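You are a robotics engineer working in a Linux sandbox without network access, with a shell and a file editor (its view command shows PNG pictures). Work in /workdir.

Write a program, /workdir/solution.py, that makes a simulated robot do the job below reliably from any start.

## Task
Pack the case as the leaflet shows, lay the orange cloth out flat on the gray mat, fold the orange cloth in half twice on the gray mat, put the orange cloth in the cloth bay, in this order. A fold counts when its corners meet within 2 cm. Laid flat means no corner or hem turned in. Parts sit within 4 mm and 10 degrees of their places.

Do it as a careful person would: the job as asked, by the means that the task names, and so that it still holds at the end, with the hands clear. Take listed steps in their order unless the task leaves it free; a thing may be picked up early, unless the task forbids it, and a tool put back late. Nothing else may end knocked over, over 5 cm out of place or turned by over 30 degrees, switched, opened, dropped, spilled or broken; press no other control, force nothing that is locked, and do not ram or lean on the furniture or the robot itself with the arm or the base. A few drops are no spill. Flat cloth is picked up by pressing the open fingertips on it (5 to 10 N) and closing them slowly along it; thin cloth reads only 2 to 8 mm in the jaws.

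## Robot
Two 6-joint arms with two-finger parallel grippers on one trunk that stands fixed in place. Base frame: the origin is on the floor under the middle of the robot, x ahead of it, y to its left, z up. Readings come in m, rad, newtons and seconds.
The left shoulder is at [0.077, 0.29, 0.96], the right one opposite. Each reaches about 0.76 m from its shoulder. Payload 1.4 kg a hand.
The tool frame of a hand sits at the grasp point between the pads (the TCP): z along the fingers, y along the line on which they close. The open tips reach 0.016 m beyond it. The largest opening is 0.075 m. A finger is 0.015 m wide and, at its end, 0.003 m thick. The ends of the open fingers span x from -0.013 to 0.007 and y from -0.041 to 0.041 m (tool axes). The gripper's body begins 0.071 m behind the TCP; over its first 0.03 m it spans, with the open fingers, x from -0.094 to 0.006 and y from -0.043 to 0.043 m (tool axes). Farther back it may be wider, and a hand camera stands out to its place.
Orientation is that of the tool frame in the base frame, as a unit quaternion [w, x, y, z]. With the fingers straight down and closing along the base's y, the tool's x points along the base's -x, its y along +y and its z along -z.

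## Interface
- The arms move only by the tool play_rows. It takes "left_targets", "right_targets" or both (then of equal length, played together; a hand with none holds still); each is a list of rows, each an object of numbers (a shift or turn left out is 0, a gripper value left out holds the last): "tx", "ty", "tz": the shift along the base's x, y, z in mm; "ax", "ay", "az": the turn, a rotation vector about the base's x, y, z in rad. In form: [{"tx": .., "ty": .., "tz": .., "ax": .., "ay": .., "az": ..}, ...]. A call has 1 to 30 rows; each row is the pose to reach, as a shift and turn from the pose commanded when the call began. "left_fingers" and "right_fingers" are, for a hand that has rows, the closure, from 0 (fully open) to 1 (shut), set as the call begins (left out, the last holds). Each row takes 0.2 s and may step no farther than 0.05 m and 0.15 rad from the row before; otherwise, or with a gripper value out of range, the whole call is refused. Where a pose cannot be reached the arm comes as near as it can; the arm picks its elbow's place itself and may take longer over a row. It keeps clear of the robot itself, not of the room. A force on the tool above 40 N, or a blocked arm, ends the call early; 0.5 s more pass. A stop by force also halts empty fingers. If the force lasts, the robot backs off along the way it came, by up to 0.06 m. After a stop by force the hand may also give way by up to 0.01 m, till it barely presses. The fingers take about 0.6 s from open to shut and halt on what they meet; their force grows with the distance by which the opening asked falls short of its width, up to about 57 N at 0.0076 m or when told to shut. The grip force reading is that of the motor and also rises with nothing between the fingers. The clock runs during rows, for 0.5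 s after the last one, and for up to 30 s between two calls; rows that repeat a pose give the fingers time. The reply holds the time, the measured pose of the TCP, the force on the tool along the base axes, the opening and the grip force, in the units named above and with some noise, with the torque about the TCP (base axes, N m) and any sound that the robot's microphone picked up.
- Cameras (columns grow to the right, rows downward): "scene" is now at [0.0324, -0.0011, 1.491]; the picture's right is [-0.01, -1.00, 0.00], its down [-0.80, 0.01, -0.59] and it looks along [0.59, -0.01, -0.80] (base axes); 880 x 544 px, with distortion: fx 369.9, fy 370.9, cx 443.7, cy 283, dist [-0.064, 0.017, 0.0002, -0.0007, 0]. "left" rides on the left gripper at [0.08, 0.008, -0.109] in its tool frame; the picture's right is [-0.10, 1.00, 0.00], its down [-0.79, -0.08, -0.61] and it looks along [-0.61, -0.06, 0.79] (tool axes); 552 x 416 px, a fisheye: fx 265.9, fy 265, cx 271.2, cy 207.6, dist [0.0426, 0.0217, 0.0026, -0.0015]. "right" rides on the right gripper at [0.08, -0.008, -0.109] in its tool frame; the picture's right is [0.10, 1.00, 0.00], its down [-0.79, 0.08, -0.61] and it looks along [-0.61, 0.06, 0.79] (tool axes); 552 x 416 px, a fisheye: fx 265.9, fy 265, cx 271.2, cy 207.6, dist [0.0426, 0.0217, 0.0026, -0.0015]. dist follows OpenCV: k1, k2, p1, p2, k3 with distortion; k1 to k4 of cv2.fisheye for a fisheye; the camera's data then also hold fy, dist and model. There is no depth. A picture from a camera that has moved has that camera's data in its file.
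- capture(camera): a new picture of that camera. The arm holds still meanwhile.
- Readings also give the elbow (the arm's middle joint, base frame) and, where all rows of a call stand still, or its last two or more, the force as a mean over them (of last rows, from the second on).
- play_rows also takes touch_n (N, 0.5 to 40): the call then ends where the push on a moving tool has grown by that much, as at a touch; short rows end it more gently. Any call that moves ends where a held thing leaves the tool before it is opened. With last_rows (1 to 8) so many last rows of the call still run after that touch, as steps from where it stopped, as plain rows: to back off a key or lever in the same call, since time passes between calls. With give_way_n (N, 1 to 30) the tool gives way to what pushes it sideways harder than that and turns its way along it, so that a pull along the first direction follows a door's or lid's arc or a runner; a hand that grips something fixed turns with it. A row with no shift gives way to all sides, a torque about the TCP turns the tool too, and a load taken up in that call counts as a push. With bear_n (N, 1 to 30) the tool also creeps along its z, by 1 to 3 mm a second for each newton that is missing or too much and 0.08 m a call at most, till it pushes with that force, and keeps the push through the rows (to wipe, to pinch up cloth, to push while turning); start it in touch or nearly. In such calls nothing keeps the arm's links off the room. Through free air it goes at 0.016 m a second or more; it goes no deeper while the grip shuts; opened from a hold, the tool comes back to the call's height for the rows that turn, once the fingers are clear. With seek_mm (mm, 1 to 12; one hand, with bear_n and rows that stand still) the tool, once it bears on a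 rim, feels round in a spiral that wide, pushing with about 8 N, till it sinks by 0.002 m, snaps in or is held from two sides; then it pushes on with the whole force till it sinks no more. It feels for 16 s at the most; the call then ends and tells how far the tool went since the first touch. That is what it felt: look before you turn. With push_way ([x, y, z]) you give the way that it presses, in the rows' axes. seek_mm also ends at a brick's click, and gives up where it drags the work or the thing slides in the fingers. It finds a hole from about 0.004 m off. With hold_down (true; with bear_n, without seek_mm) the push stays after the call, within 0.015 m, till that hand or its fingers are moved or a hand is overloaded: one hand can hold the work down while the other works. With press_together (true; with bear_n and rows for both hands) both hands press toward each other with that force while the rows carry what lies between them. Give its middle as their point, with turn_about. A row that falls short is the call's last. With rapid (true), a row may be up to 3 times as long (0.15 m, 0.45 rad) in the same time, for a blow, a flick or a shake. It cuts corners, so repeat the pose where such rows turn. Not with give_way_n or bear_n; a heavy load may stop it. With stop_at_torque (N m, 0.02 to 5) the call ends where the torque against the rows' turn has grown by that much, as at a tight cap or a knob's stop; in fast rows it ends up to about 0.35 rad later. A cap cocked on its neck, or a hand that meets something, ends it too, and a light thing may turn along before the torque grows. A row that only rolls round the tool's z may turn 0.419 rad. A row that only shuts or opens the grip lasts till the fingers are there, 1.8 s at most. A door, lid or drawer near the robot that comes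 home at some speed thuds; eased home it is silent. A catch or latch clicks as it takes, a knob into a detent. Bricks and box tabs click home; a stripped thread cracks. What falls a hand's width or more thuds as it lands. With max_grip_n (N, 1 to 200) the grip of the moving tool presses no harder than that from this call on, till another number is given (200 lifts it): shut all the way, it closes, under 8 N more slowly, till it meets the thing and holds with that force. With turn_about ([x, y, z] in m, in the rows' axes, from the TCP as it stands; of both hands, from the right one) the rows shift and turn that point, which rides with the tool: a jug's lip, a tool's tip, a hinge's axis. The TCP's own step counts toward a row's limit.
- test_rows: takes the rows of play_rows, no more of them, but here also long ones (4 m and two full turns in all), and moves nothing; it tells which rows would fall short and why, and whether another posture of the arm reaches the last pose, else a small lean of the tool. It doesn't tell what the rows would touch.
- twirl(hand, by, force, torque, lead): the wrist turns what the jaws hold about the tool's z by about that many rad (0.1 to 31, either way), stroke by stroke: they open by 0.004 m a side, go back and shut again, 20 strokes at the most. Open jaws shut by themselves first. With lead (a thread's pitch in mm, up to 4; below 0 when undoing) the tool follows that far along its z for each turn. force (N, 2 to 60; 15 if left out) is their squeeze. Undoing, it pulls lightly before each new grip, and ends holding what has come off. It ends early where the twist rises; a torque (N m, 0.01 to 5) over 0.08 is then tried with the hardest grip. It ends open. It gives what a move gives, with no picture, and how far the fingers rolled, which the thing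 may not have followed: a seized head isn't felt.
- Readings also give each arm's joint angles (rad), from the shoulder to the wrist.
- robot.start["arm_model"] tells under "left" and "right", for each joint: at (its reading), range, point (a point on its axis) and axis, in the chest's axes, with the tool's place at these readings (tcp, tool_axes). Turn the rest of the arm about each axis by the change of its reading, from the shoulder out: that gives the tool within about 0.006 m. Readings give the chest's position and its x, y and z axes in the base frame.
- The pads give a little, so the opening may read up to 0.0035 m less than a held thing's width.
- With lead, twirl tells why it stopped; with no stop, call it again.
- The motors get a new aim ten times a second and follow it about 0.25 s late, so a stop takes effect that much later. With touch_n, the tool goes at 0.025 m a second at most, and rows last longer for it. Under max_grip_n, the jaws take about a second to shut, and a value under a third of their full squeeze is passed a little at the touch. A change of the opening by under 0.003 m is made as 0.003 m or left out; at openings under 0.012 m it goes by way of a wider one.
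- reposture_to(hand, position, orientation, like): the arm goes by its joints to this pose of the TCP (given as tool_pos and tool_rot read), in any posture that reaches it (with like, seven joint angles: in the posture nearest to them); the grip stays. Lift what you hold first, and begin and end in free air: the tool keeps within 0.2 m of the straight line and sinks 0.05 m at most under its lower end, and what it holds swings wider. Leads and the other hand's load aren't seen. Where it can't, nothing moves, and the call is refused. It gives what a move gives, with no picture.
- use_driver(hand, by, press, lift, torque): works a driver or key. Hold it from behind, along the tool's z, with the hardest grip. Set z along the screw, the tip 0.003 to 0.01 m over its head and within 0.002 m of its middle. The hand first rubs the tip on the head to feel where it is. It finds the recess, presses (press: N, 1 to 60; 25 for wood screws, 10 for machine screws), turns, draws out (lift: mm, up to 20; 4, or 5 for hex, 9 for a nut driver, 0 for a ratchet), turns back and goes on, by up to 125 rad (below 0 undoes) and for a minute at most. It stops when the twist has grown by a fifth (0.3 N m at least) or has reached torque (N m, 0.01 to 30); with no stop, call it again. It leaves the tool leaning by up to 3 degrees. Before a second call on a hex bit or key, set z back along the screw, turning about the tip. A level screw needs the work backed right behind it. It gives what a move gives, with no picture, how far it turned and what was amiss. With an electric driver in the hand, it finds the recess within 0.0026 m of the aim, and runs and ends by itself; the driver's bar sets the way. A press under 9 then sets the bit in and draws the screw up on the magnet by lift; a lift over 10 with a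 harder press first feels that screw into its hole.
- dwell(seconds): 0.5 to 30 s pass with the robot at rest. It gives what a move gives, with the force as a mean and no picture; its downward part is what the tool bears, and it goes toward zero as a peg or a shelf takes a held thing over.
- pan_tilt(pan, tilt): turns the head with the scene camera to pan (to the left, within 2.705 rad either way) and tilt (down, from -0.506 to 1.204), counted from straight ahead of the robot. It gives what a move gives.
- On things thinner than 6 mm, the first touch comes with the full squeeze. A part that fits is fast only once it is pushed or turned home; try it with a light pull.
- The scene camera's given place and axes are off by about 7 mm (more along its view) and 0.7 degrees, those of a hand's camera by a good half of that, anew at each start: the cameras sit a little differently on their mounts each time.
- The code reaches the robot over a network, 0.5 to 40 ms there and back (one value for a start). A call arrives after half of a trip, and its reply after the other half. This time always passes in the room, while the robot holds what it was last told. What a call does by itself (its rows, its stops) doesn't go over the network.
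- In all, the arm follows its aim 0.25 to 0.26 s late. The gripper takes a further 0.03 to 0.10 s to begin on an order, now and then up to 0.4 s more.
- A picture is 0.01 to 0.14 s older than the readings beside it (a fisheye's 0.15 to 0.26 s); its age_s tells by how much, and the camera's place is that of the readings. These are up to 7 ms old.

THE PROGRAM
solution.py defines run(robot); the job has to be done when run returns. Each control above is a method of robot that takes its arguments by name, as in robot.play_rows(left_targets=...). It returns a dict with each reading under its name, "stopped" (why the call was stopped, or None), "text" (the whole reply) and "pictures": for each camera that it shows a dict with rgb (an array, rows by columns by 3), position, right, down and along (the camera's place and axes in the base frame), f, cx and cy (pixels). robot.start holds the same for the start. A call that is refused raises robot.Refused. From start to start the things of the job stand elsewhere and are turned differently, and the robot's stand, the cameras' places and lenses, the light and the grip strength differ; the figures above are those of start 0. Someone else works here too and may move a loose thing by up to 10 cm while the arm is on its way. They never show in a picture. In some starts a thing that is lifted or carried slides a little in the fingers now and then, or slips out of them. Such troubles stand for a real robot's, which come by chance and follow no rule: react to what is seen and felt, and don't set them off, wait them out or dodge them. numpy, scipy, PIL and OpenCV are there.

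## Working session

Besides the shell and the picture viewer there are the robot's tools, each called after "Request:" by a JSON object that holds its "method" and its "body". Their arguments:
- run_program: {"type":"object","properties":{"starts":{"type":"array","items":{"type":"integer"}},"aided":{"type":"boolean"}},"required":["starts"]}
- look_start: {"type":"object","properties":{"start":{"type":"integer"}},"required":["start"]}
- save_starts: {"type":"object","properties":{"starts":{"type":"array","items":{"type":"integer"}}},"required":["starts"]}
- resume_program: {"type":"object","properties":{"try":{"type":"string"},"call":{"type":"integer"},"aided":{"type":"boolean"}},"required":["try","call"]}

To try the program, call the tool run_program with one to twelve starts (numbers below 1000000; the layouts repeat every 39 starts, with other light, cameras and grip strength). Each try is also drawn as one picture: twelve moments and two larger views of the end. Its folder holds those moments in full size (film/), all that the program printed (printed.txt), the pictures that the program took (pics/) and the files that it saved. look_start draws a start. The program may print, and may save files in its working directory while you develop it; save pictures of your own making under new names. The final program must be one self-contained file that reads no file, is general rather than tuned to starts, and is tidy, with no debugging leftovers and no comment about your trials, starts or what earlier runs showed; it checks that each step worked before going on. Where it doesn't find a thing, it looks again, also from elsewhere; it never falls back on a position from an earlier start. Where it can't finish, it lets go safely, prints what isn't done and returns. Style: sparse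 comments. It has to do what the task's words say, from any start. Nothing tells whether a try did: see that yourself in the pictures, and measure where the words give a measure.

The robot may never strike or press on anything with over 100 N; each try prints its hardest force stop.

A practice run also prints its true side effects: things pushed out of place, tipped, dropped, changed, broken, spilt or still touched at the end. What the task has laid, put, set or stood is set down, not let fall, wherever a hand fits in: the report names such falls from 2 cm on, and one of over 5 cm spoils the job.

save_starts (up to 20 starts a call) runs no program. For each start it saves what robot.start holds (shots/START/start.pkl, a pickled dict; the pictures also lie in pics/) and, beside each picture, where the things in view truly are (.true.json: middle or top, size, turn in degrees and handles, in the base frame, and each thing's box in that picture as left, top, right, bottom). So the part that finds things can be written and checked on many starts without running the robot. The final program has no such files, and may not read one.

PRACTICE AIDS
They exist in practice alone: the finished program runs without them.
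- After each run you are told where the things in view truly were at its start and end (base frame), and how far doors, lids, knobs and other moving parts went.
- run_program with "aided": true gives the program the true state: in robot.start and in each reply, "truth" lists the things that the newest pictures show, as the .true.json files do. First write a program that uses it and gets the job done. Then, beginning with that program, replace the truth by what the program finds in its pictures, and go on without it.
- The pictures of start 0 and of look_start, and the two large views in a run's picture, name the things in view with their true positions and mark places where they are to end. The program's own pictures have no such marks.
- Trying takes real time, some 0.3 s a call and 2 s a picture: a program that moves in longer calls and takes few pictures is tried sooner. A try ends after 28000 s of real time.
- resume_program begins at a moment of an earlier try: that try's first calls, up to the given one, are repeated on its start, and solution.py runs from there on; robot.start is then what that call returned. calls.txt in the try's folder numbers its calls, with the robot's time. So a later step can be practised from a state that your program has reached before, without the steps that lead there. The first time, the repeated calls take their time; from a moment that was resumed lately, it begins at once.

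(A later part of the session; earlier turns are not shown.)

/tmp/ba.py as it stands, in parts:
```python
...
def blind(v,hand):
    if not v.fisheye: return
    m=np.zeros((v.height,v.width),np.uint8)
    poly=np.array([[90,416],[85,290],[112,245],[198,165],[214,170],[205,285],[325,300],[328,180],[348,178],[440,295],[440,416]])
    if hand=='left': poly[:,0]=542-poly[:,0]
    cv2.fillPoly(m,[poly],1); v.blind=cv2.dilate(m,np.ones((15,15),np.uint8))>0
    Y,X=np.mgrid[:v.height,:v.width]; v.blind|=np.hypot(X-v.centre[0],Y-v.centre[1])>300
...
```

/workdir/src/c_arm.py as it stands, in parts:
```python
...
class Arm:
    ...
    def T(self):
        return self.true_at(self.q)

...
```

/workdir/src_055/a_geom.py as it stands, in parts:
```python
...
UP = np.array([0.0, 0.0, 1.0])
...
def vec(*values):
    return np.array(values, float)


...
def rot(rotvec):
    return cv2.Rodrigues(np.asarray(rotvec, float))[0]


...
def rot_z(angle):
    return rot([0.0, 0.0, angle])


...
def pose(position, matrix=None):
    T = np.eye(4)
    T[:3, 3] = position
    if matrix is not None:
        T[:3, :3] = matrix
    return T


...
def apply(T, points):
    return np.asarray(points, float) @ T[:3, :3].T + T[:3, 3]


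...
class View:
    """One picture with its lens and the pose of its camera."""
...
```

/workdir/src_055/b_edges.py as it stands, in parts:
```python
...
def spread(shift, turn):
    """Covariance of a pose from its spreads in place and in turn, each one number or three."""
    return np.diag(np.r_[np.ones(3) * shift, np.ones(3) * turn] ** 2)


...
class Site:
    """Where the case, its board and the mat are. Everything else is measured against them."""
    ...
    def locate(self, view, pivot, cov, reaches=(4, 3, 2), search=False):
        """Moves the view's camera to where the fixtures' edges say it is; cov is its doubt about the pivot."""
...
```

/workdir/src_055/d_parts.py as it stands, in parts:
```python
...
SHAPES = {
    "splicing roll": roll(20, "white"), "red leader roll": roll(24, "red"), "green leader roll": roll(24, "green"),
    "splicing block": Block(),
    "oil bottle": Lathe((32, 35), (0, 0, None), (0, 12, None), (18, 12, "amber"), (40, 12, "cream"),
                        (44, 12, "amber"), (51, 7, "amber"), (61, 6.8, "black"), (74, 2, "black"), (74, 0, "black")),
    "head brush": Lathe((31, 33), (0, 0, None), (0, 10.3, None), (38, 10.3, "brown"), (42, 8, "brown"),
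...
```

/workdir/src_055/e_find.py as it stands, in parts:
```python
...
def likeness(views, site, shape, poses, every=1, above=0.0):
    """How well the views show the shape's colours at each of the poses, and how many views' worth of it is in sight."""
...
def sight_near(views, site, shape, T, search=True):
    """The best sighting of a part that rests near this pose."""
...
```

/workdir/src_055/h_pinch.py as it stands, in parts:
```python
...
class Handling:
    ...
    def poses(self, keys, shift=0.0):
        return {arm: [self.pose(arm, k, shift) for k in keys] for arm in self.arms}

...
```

View /workdir/v/a.png

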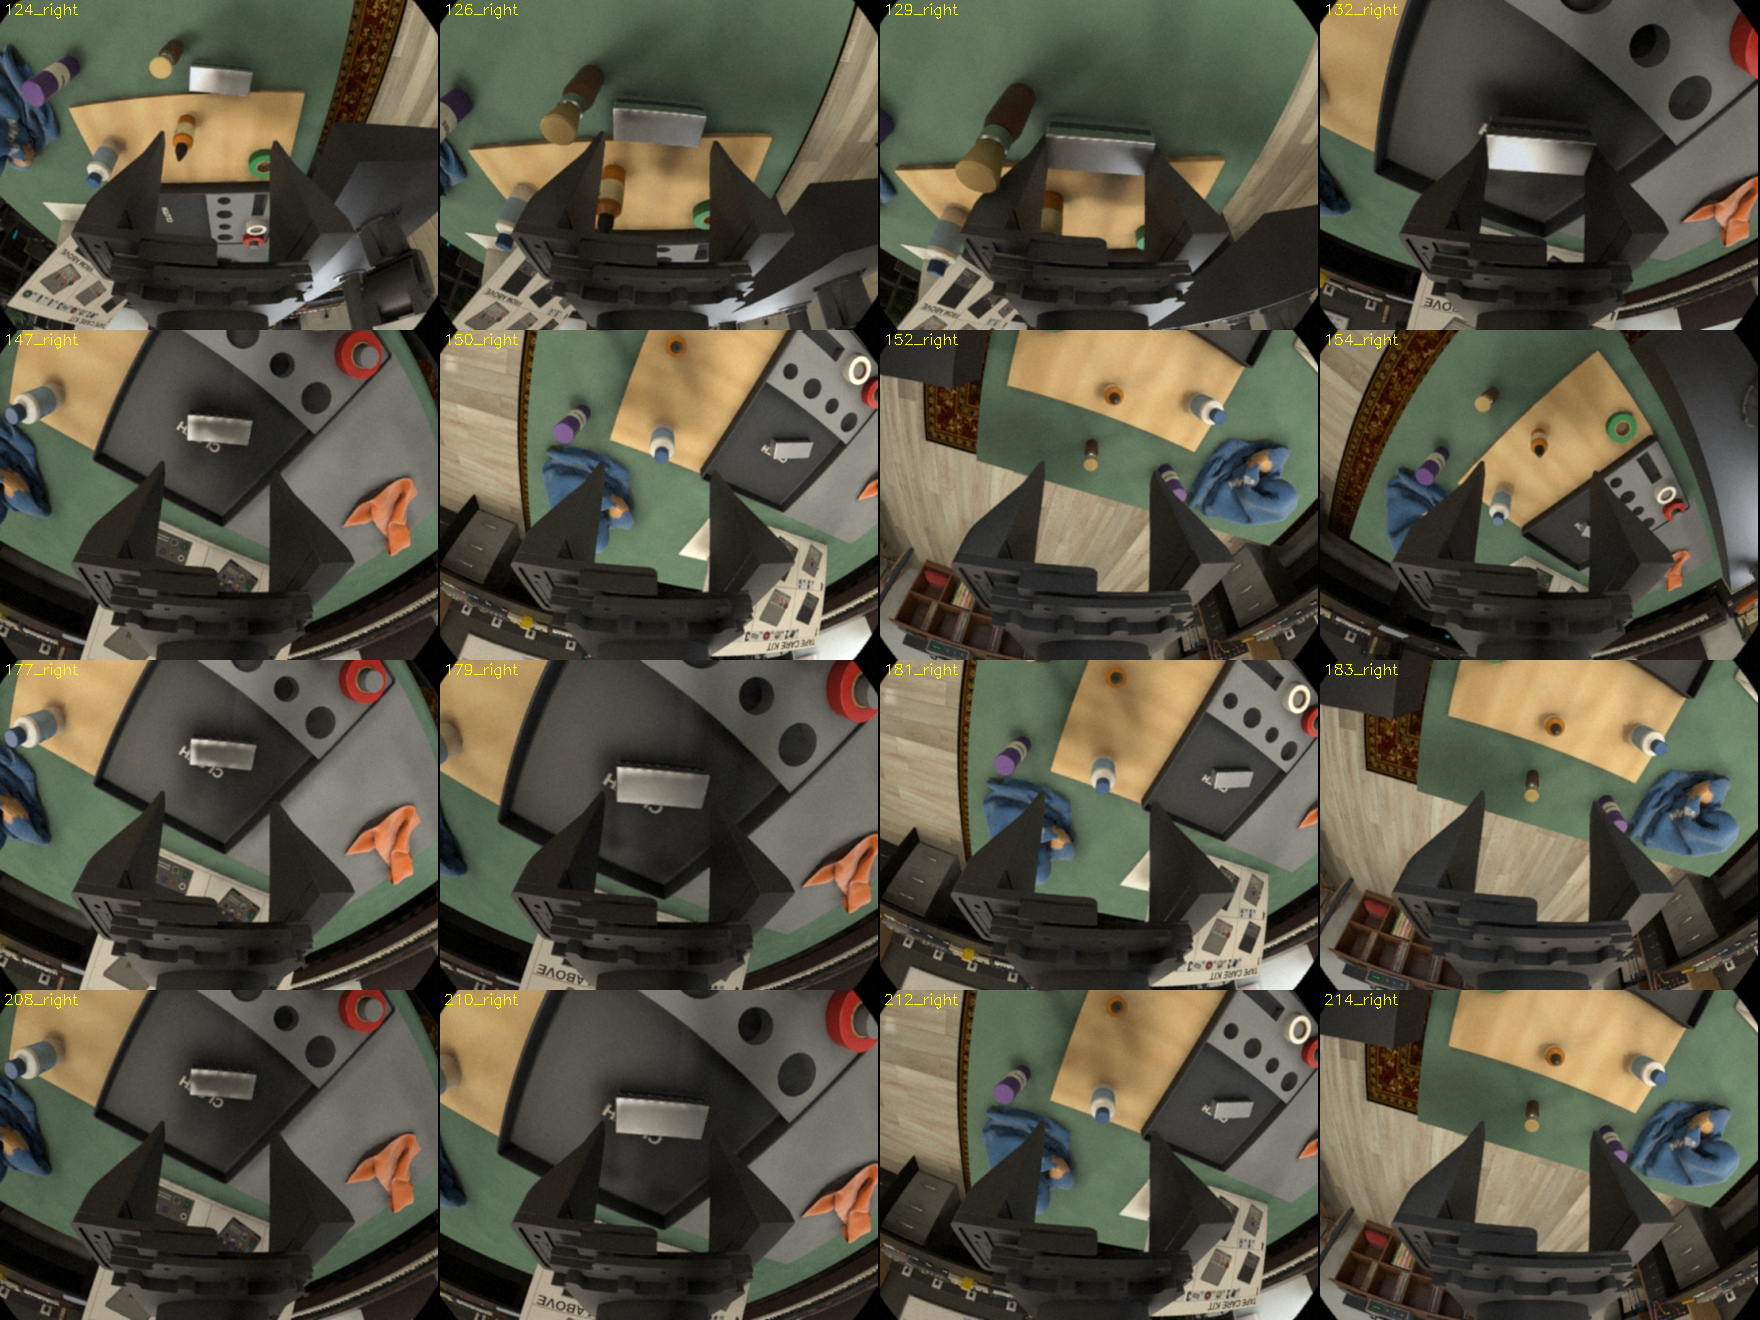

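View /workdir/v/b.png

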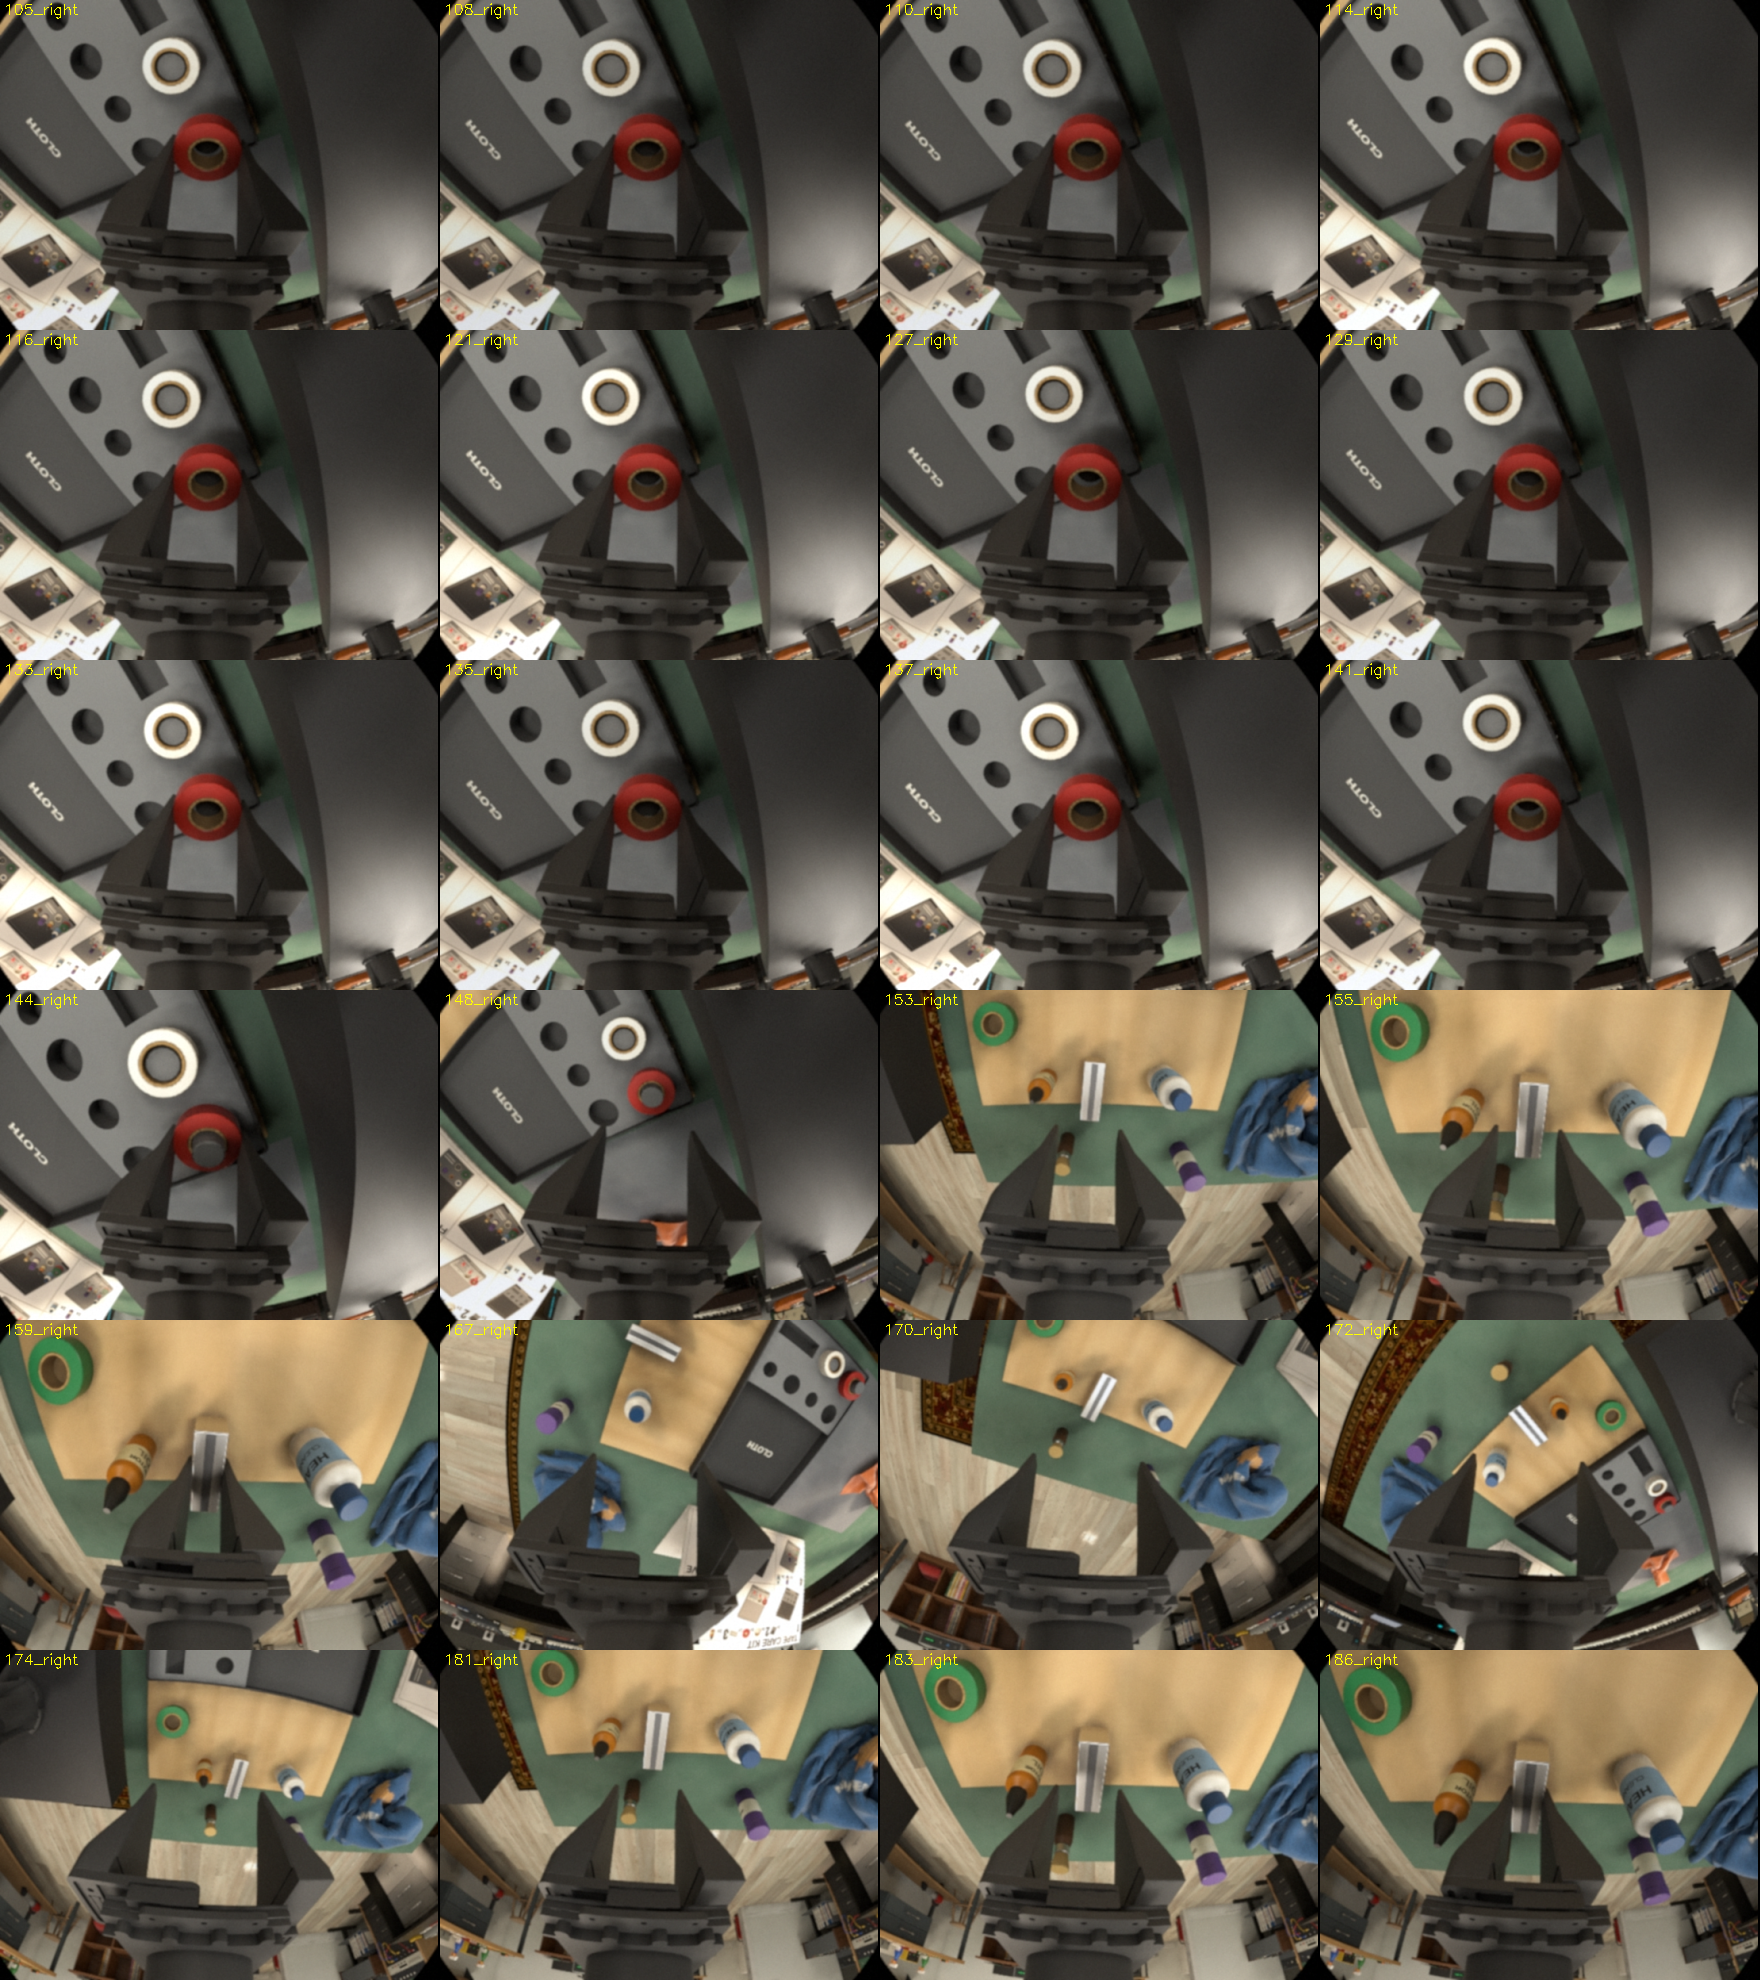

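```bash
cd /workdir && python3 sheet.py runs/055_start65 v/b.png 4 440 190_:130,60,430,285 195_:130,60,430,285 201_:130,60,430,285 203_:130,60,430,285 205_:130,60,430,285 207_:130,60,430,285 210_:130,60,430,285 214_:130,0,430,225 218_ 226_ 231_ 235_; cat dev.py; cat > tv.py <<'E'
# registered views of tidy runs, from their saved pictures
from dev import *
import json,glob,os
def raw(path):
    j=json.load(open(path[:-3]+'json')); j['rgb']=cv2.imread(path)[...,::-1].copy(); return View(j)
def site_of(run):
    v=raw('runs/%s/pics/005_scene.png'%run); return Site(v),v
def hand(run,n,site,fingers=True):
    v=raw(glob.glob('runs/%s/pics/%03d_*.png'%(run,n))[0])
    if v.fisheye:
        g=cv2.GaussianBlur(v.rgb,(0,0),2).max(2); v.blind=v.blind.copy(); v.blind[300:]=True
        m=np.zeros(v.blind.shape,'u1'); cv2.fillConvexPoly(m,np.int32([(205,165),(205,310),(90,310)]),1); cv2.fillConvexPoly(m,np.int32([(340,175),(340,320),(450,310)]),1); v.blind|=m>0
    piv=v.eye+0.15*v.T[:3,2]
    best=None
    for cov in (spread(0.015,0.06),spread(0.006,0.02),spread(0.002,0.006)): f=site.locate(v,piv,cov,search=True)
    v.located=f.good; v.share=f.share; return v
E
sed -n '/^class View/,/def project/p' src/a_geom.py
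```

```text
import sys,glob,pickle,time,os
src=''.join(open(f).read() for f in sorted(glob.glob('/workdir/src/[a-y]_*.py')))
open('/tmp/lib_all.py','w').write(src)
exec(compile(src,'/tmp/lib_all.py','exec'))
np.set_printoptions(precision=4,suppress=True,linewidth=200)
from truth import truth
def unpack_views(ds):
    out=[]
    for d in ds:
        v=View.__new__(View); v.__dict__.update(d); v._tones={}; v.shades=None; out.append(v)
        if isinstance(v.rgb,bytes): v.rgb=cv2.imdecode(np.frombuffer(v.rgb,np.uint8),1); v.blind=np.unpackbits(v.blind)[:v.height*v.width].reshape(v.height,v.width)>0
    return out
def load_cp(path):
    n,d=pickle.load(open(path,'rb'))
    site=Site.__new__(Site); site.__dict__.update(d['site'])
    return site,unpack_views(d['extra'].get('views',[])),d
def tile(ims,cols,out):
    h=max(i.shape[0] for i in ims); w=max(i.shape[1] for i in ims)
    ims=[cv2.copyMakeBorder(i,0,h-i.shape[0],0,w-i.shape[1],0) for i in ims]
    while len(ims)%cols: ims.append(ims[0]*0)
    cv2.imwrite(out,np.vstack([np.hstack(ims[i:i+cols]) for i in range(0,len(ims),cols)])[...,::-1])
TRUE_NAMES={'head cleaner bottle':'cleaner bottle'}
def true_parts(s,site,T=None):
    T=T or truth(s%39); C=site.poses['case']; off=-vec(*[t for t in truth(s%39) if t['name']=='tape care case'][0]['centre'][:2],0)
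    out={}
    for t in T:
        n=TRUE_NAMES.get(t['name'],t['name'])
        if n=='leader roll': n='red leader roll' if 'red leader roll' not in out else 'green leader roll'
        if n in SHAPES and n not in out: out[n]=(apply(C,t['centre']+off),np.radians(t['yaw'])+rotvec(C[:3,:3])[2],t['tilt'])
    return out
STARTS=(0,1,4,7,8,11,14,19,25,32,33,35)
def log(*a):
    if os.environ.get('L'): print(*a)
class FakeRobot:
    Refused=RuntimeError
    def __init__(s,start): s.start=start
def load_rig(path):
    site,views,d=load_cp(path); rig=Rig(FakeRobot(d['start'])); rig.site=site; rig.scene_fix=d['fix']
    for k,a in rig.arms.items(): a.__dict__.update(d['arms'][k])
    return rig,views,d
PICS=0
def true_cloth(*a): pass
HOOK=None
def peek(*a): pass
class View:
    """One picture with its lens and the pose of its camera."""

    def __init__(self, picture):
        self.rgb = np.ascontiguousarray(picture["rgb"], np.uint8)
        self.height, self.width = self.rgb.shape[:2]
        self.focal = vec(picture["f"], picture.get("fy", picture["f"]))
        self.centre = vec(picture["cx"], picture["cy"])
        self.dist = np.r_[np.asarray(picture.get("dist", []), float), np.zeros(5)]
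        self.fisheye = picture.get("model") == "fisheye"
        u, _, vt = np.linalg.svd(np.array([picture[k] for k in ("right", "down", "along")], float).T)
        self.told = pose(picture["position"], u @ vt)
        self.T = self.told.copy()
        self.blind = np.zeros((self.height, self.width), bool)
        if self.fisheye:
            rows, columns = np.ogrid[:self.height, :self.width]
            self.blind = np.hypot(columns - self.centre[0], rows - self.centre[1]) > 1.13 * self.focal[0]
        self._tones, self.shades = {}, None

    @property
    def eye(self):
        return self.T[:3, 3]

    def _distort(self, xy):
        k1, k2, p1, p2, k3 = self.dist[:5]
        x, y = xy[..., 0], xy[..., 1]
        r2 = np.minimum(x * x + y * y, 4.0)
        gain = 1 + r2 * (k1 + r2 * (k2 + r2 * k3))
        return np.stack([x * gain + 2 * p1 * x * y + p2 * (r2 + 2 * x * x),
                         y * gain + 2 * p2 * x * y + p1 * (r2 + 2 * y * y)], -1)

    def _bend(self, angle):
        k, a2 = self.dist, angle * angle
        return 1 + a2 * (k[0] + a2 * (k[1] + a2 * (k[2] + a2 * k[3])))

    def project(self, points, T=None):
```

View /workdir/v/b.png

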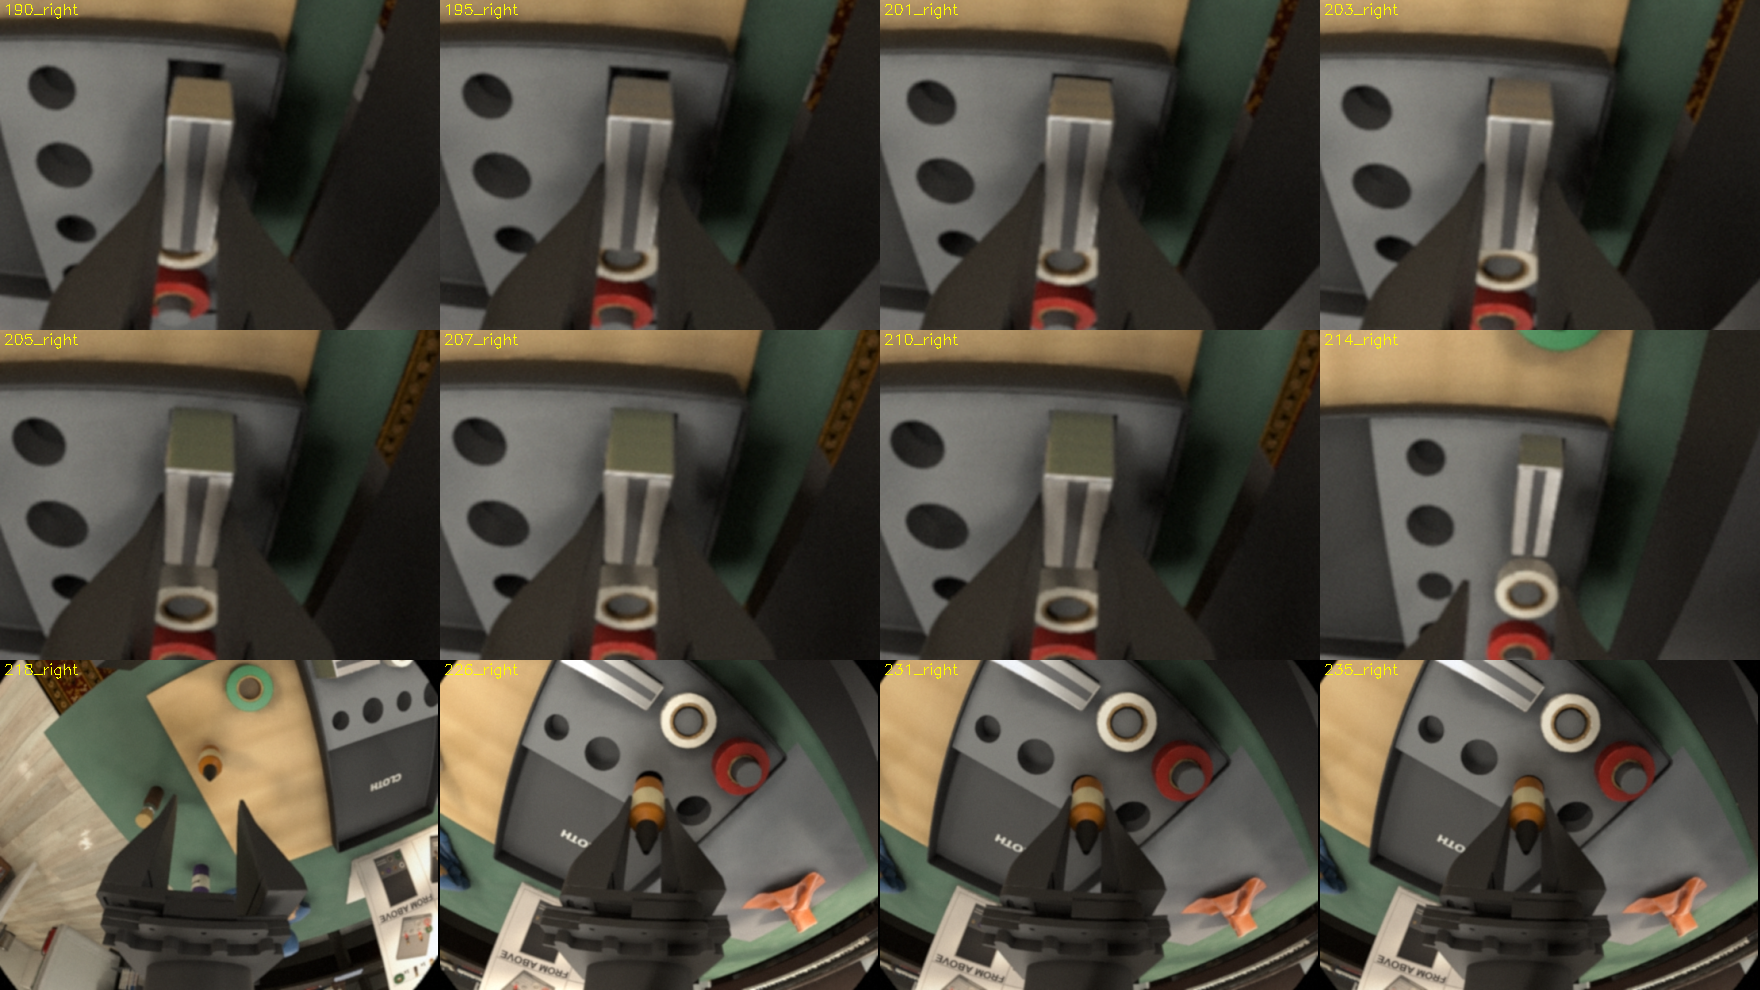

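```bash
cd /workdir && sed -n '/^def traced/,/^def /p;/^class Fit/,/^def /p' src/b_edges.py | head -110; sed -n '/^class Grasp/,/^class Room/p' src/f_plan.py | head -60; cat > /tmp/t72.py <<'E'
from tv import *
run='055_start72'; site,sv=site_of(run); C=site.poses['case']
sh=SHAPES['splicing block']
c=apply(C,vec(0.382-0.345,-0.173+0.182,0.764))
T=pose(c,rot_z(np.radians(-60))@rot([np.pi/2,0,0]))@pose(-0.015*UP)
for n in (147,150,177,179,208,210,237,240):
    v=hand(run,n,site); s=sight_near([v],site,sh,T)
    print(n,round(v.share,2),(s.centre-c)*1000,round(s.colour,2),round(s.fit.share,2),round(s.sight,2),round(s.score,2))
    if n in (147,177,208,237):
        for name,p in (('cleaner bottle',(0.459,-0.37,0.749)),('green leader roll',(0.227,-0.332,0.749))):
            P=pose(apply(C,vec(*p)-(0.345,-0.182,0))); print('   ',name,likeness([v],site,SHAPES[name],P))
E
./py.sh /tmp/t72.py
```

```text
def traced(view, edges):
    """The edges that the view shows clearly, each moved to just where it shows."""
    edges, pixels, normal = shown(view, edges)
    found, sure = snap(view, edges, pixels, normal, 2)
    points = view.eye + view.rays(found) * np.linalg.norm(edges[:, :3] - view.eye, axis=1, keepdims=True)
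    return np.c_[points, edges[:, 3:]][sure > 0.5]


def slopes(image):
class Fit:
    """The pose of a body, fitted to its edges in some views, near a prior pose with covariance cov."""

    def __init__(self, views, edges_of, T, cov, reaches=(5, 3, 2), prior=None, trust=1.0):
        prior, stiffness = T if prior is None else prior, np.linalg.inv(cov)
        self.information, self.matched, self.expected = np.zeros((6, 6)), 0.0, 0
        for reach in reaches:
            pairs = []
            for view in views:
                edges, pixels, normal = shown(view, edges_of(T, view))
                if len(edges):
                    pairs.append((view, apply(inverse(T), edges[:, :3]), normal,
                                  *snap(view, edges, pixels, normal, reach)))
            for _ in range(3 if pairs else 0):
                rows, misses, weights = [], [], []
                for view, own, normal, found, sure in pairs:
                    points = apply(T, own)
                    rows.append(np.einsum("nk,nkj->nj", normal, pixel_rates(view, points, T[:3, 3])))
                    misses.append(np.sum((found - view.project(points)) * normal, 1))
                    weights.append(sure)
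                J, miss, sure = np.vstack(rows), np.concatenate(misses), np.concatenate(weights)
                weight = trust * sure / (1 + (miss / (0.4 * reach)) ** 2) ** 2 / (0.25 * reach) ** 2
                self.information = J.T @ (J * weight[:, None])
                T = nudged(T, np.linalg.solve(self.information + stiffness,
                                              J.T @ (weight * miss) + stiffness @ gap(T, prior)))
                self.matched, self.expected = float(np.sum(sure * (np.abs(miss) < 0.8))), len(miss)
        self.T, self.share = T, self.matched / max(self.expected, 1)
        self.cov = np.linalg.inv(self.information + stiffness)


def spread(shift, turn):
class Grasp:
    """A way to hold a part: the tool's pose in the part's frame."""

    def __init__(self, point, axes, width, cost=0.0):
        self.T, self.width, self.cost = pose(point, axes) @ pose(-PAD), width, cost
        self.opening = min(width + 0.02, OPEN)
        self.letting_go = min(width + 0.012, OPEN)


def plain_grasps(shape):
    ways = [(0.0, 2 * shape.radius, 0.0)]
    if isinstance(shape, Block):
        ways.append((np.pi / 2, 2 * shape.half[0], 3.0))
    return [Grasp(height * UP, facing_down(yaw, lean), width, cost + 0.3 * k + 0.5 * (lean < 0))
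            for yaw, width, cost in ways for k, height in enumerate(shape.holds)
            for lean in (0, 0.15, 0.3, 0.42, 0.55, -0.15, -0.3, -0.42, -0.55)]


def turning_grasps(shape, T):
    """Grasps of a part that is off its foot, to carry it level or, by a quarter turn, to right it."""
    up = T[2, :3]
    if isinstance(shape, Block):
        points, width, yaws = np.outer((0.015, 0.021), UP), 2 * shape.half[0], (-np.pi / 2, np.pi / 2)
    else:
        bearing = np.arctan2(up[1], up[0])
        points, width, yaws = np.outer(shape.holds, UP), 2 * shape.radius, (bearing, bearing + np.pi)
    return [Grasp(point + back * up, facing_down(yaw, lean), width, 100 * back)
            for point in points for back in (0.0, 0.003, 0.005) for yaw in yaws
            for lean in np.arange(-np.pi, np.pi, np.pi / 24)]


class Planner:
    """Chooses the grasp and the tool's poses for carrying a part from one pose to one of several others."""

    def __init__(self, arm, room):
        self.arm, self.room, self.barred = arm, room, []

    def _ranked(self, poses, width, load, steepest):
        ranked, near = [], {}
        for T, cost in poses:
            tilt = np.arccos(np.clip(-T[2, 2], -1, 1))
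            if tilt > steepest or any(norm(gap(T, other)) < 0.01 for other in self.barred):
                continue
            cell = tuple(T[:2, 3] // 0.05)
            if cell not in near:
                near[cell] = self.room.around(T[:3, 3], 0.25)
            aside, above = self.room.clearance(T, width, near[cell])
            if aside > 0.002 and above > -0.0005:
                facing = unit(self.arm.base[:2] - T[:2, 3]) @ unit(T[:2, 0])
                ranked.append([cost + 3 * tilt ** 2 + 8 * max(0.0, 1 - aside / 0.018) ** 2 + 0.3 * (1 - facing),
                               T, lifted(T, width, load)])
        return sorted(ranked, key=lambda entry: entry[0])

    def _reached(self, ranked, limit):
        best = (limit, None)
        for cost, T, high in ranked:
            if cost >= best[0]:
                break
            ease = self.arm.ease(T)
            ease = min(ease, self.arm.ease(high)) if ease > 0 else ease
147 0.7 [ 0.2062 -0.2587 -0.0781] -0.06 0.44 1.0 0.38
    cleaner bottle (array([0.6358]), array([1.]))
    green leader roll (array([0.]), array([0.]))
150 0.74 [ 0.5646 -1.4433 -0.0062] 0.38 0.6 1.0 0.98
177 0.62 [ 0.1089  0.8058 -0.0539] -0.27 0.33 1.0 0.05
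    cleaner bottle (array([0.6288]), array([1.]))
    green leader roll (array([0.]), array([0.]))
179 0.7 [ 0.328  -0.8248  0.021 ] 0.03 0.53 1.0 0.56
208 0.66 [ 0.0883 -0.4446 -0.0459] -0.24 0.36 1.0 0.12
    cleaner bottle (array([0.6311]), array([1.]))
    green leader roll (array([0.]), array([0.]))
210 0.77 [-0.6528  0.7784 -0.056 ] 0.01 0.54 1.0 0.55
237 0.64 [-0.1255  0.8161 -0.0643] -0.21 0.48 1.0 0.27
    cleaner bottle (array([0.6298]), array([1.]))
    green leader roll (array([0.]), array([0.]))
240 0.69 [ 0.6929 -1.2965 -0.0114] 0.37 0.61 1.0 0.98
```

```bash
cd /workdir && wc -l src/*.py
```

```text
   249 src/a_geom.py
   268 src/b_edges.py
   420 src/c_arm.py
   131 src/d_parts.py
   168 src/e_find.py
   157 src/f_plan.py
   429 src/g_pack.py
   193 src/h_pinch.py
   163 src/i_outline.py
   253 src/j_cloth.py
   261 src/k_spread.py
   238 src/l_fold.py
    24 src/m_main.py
  2954 total
```

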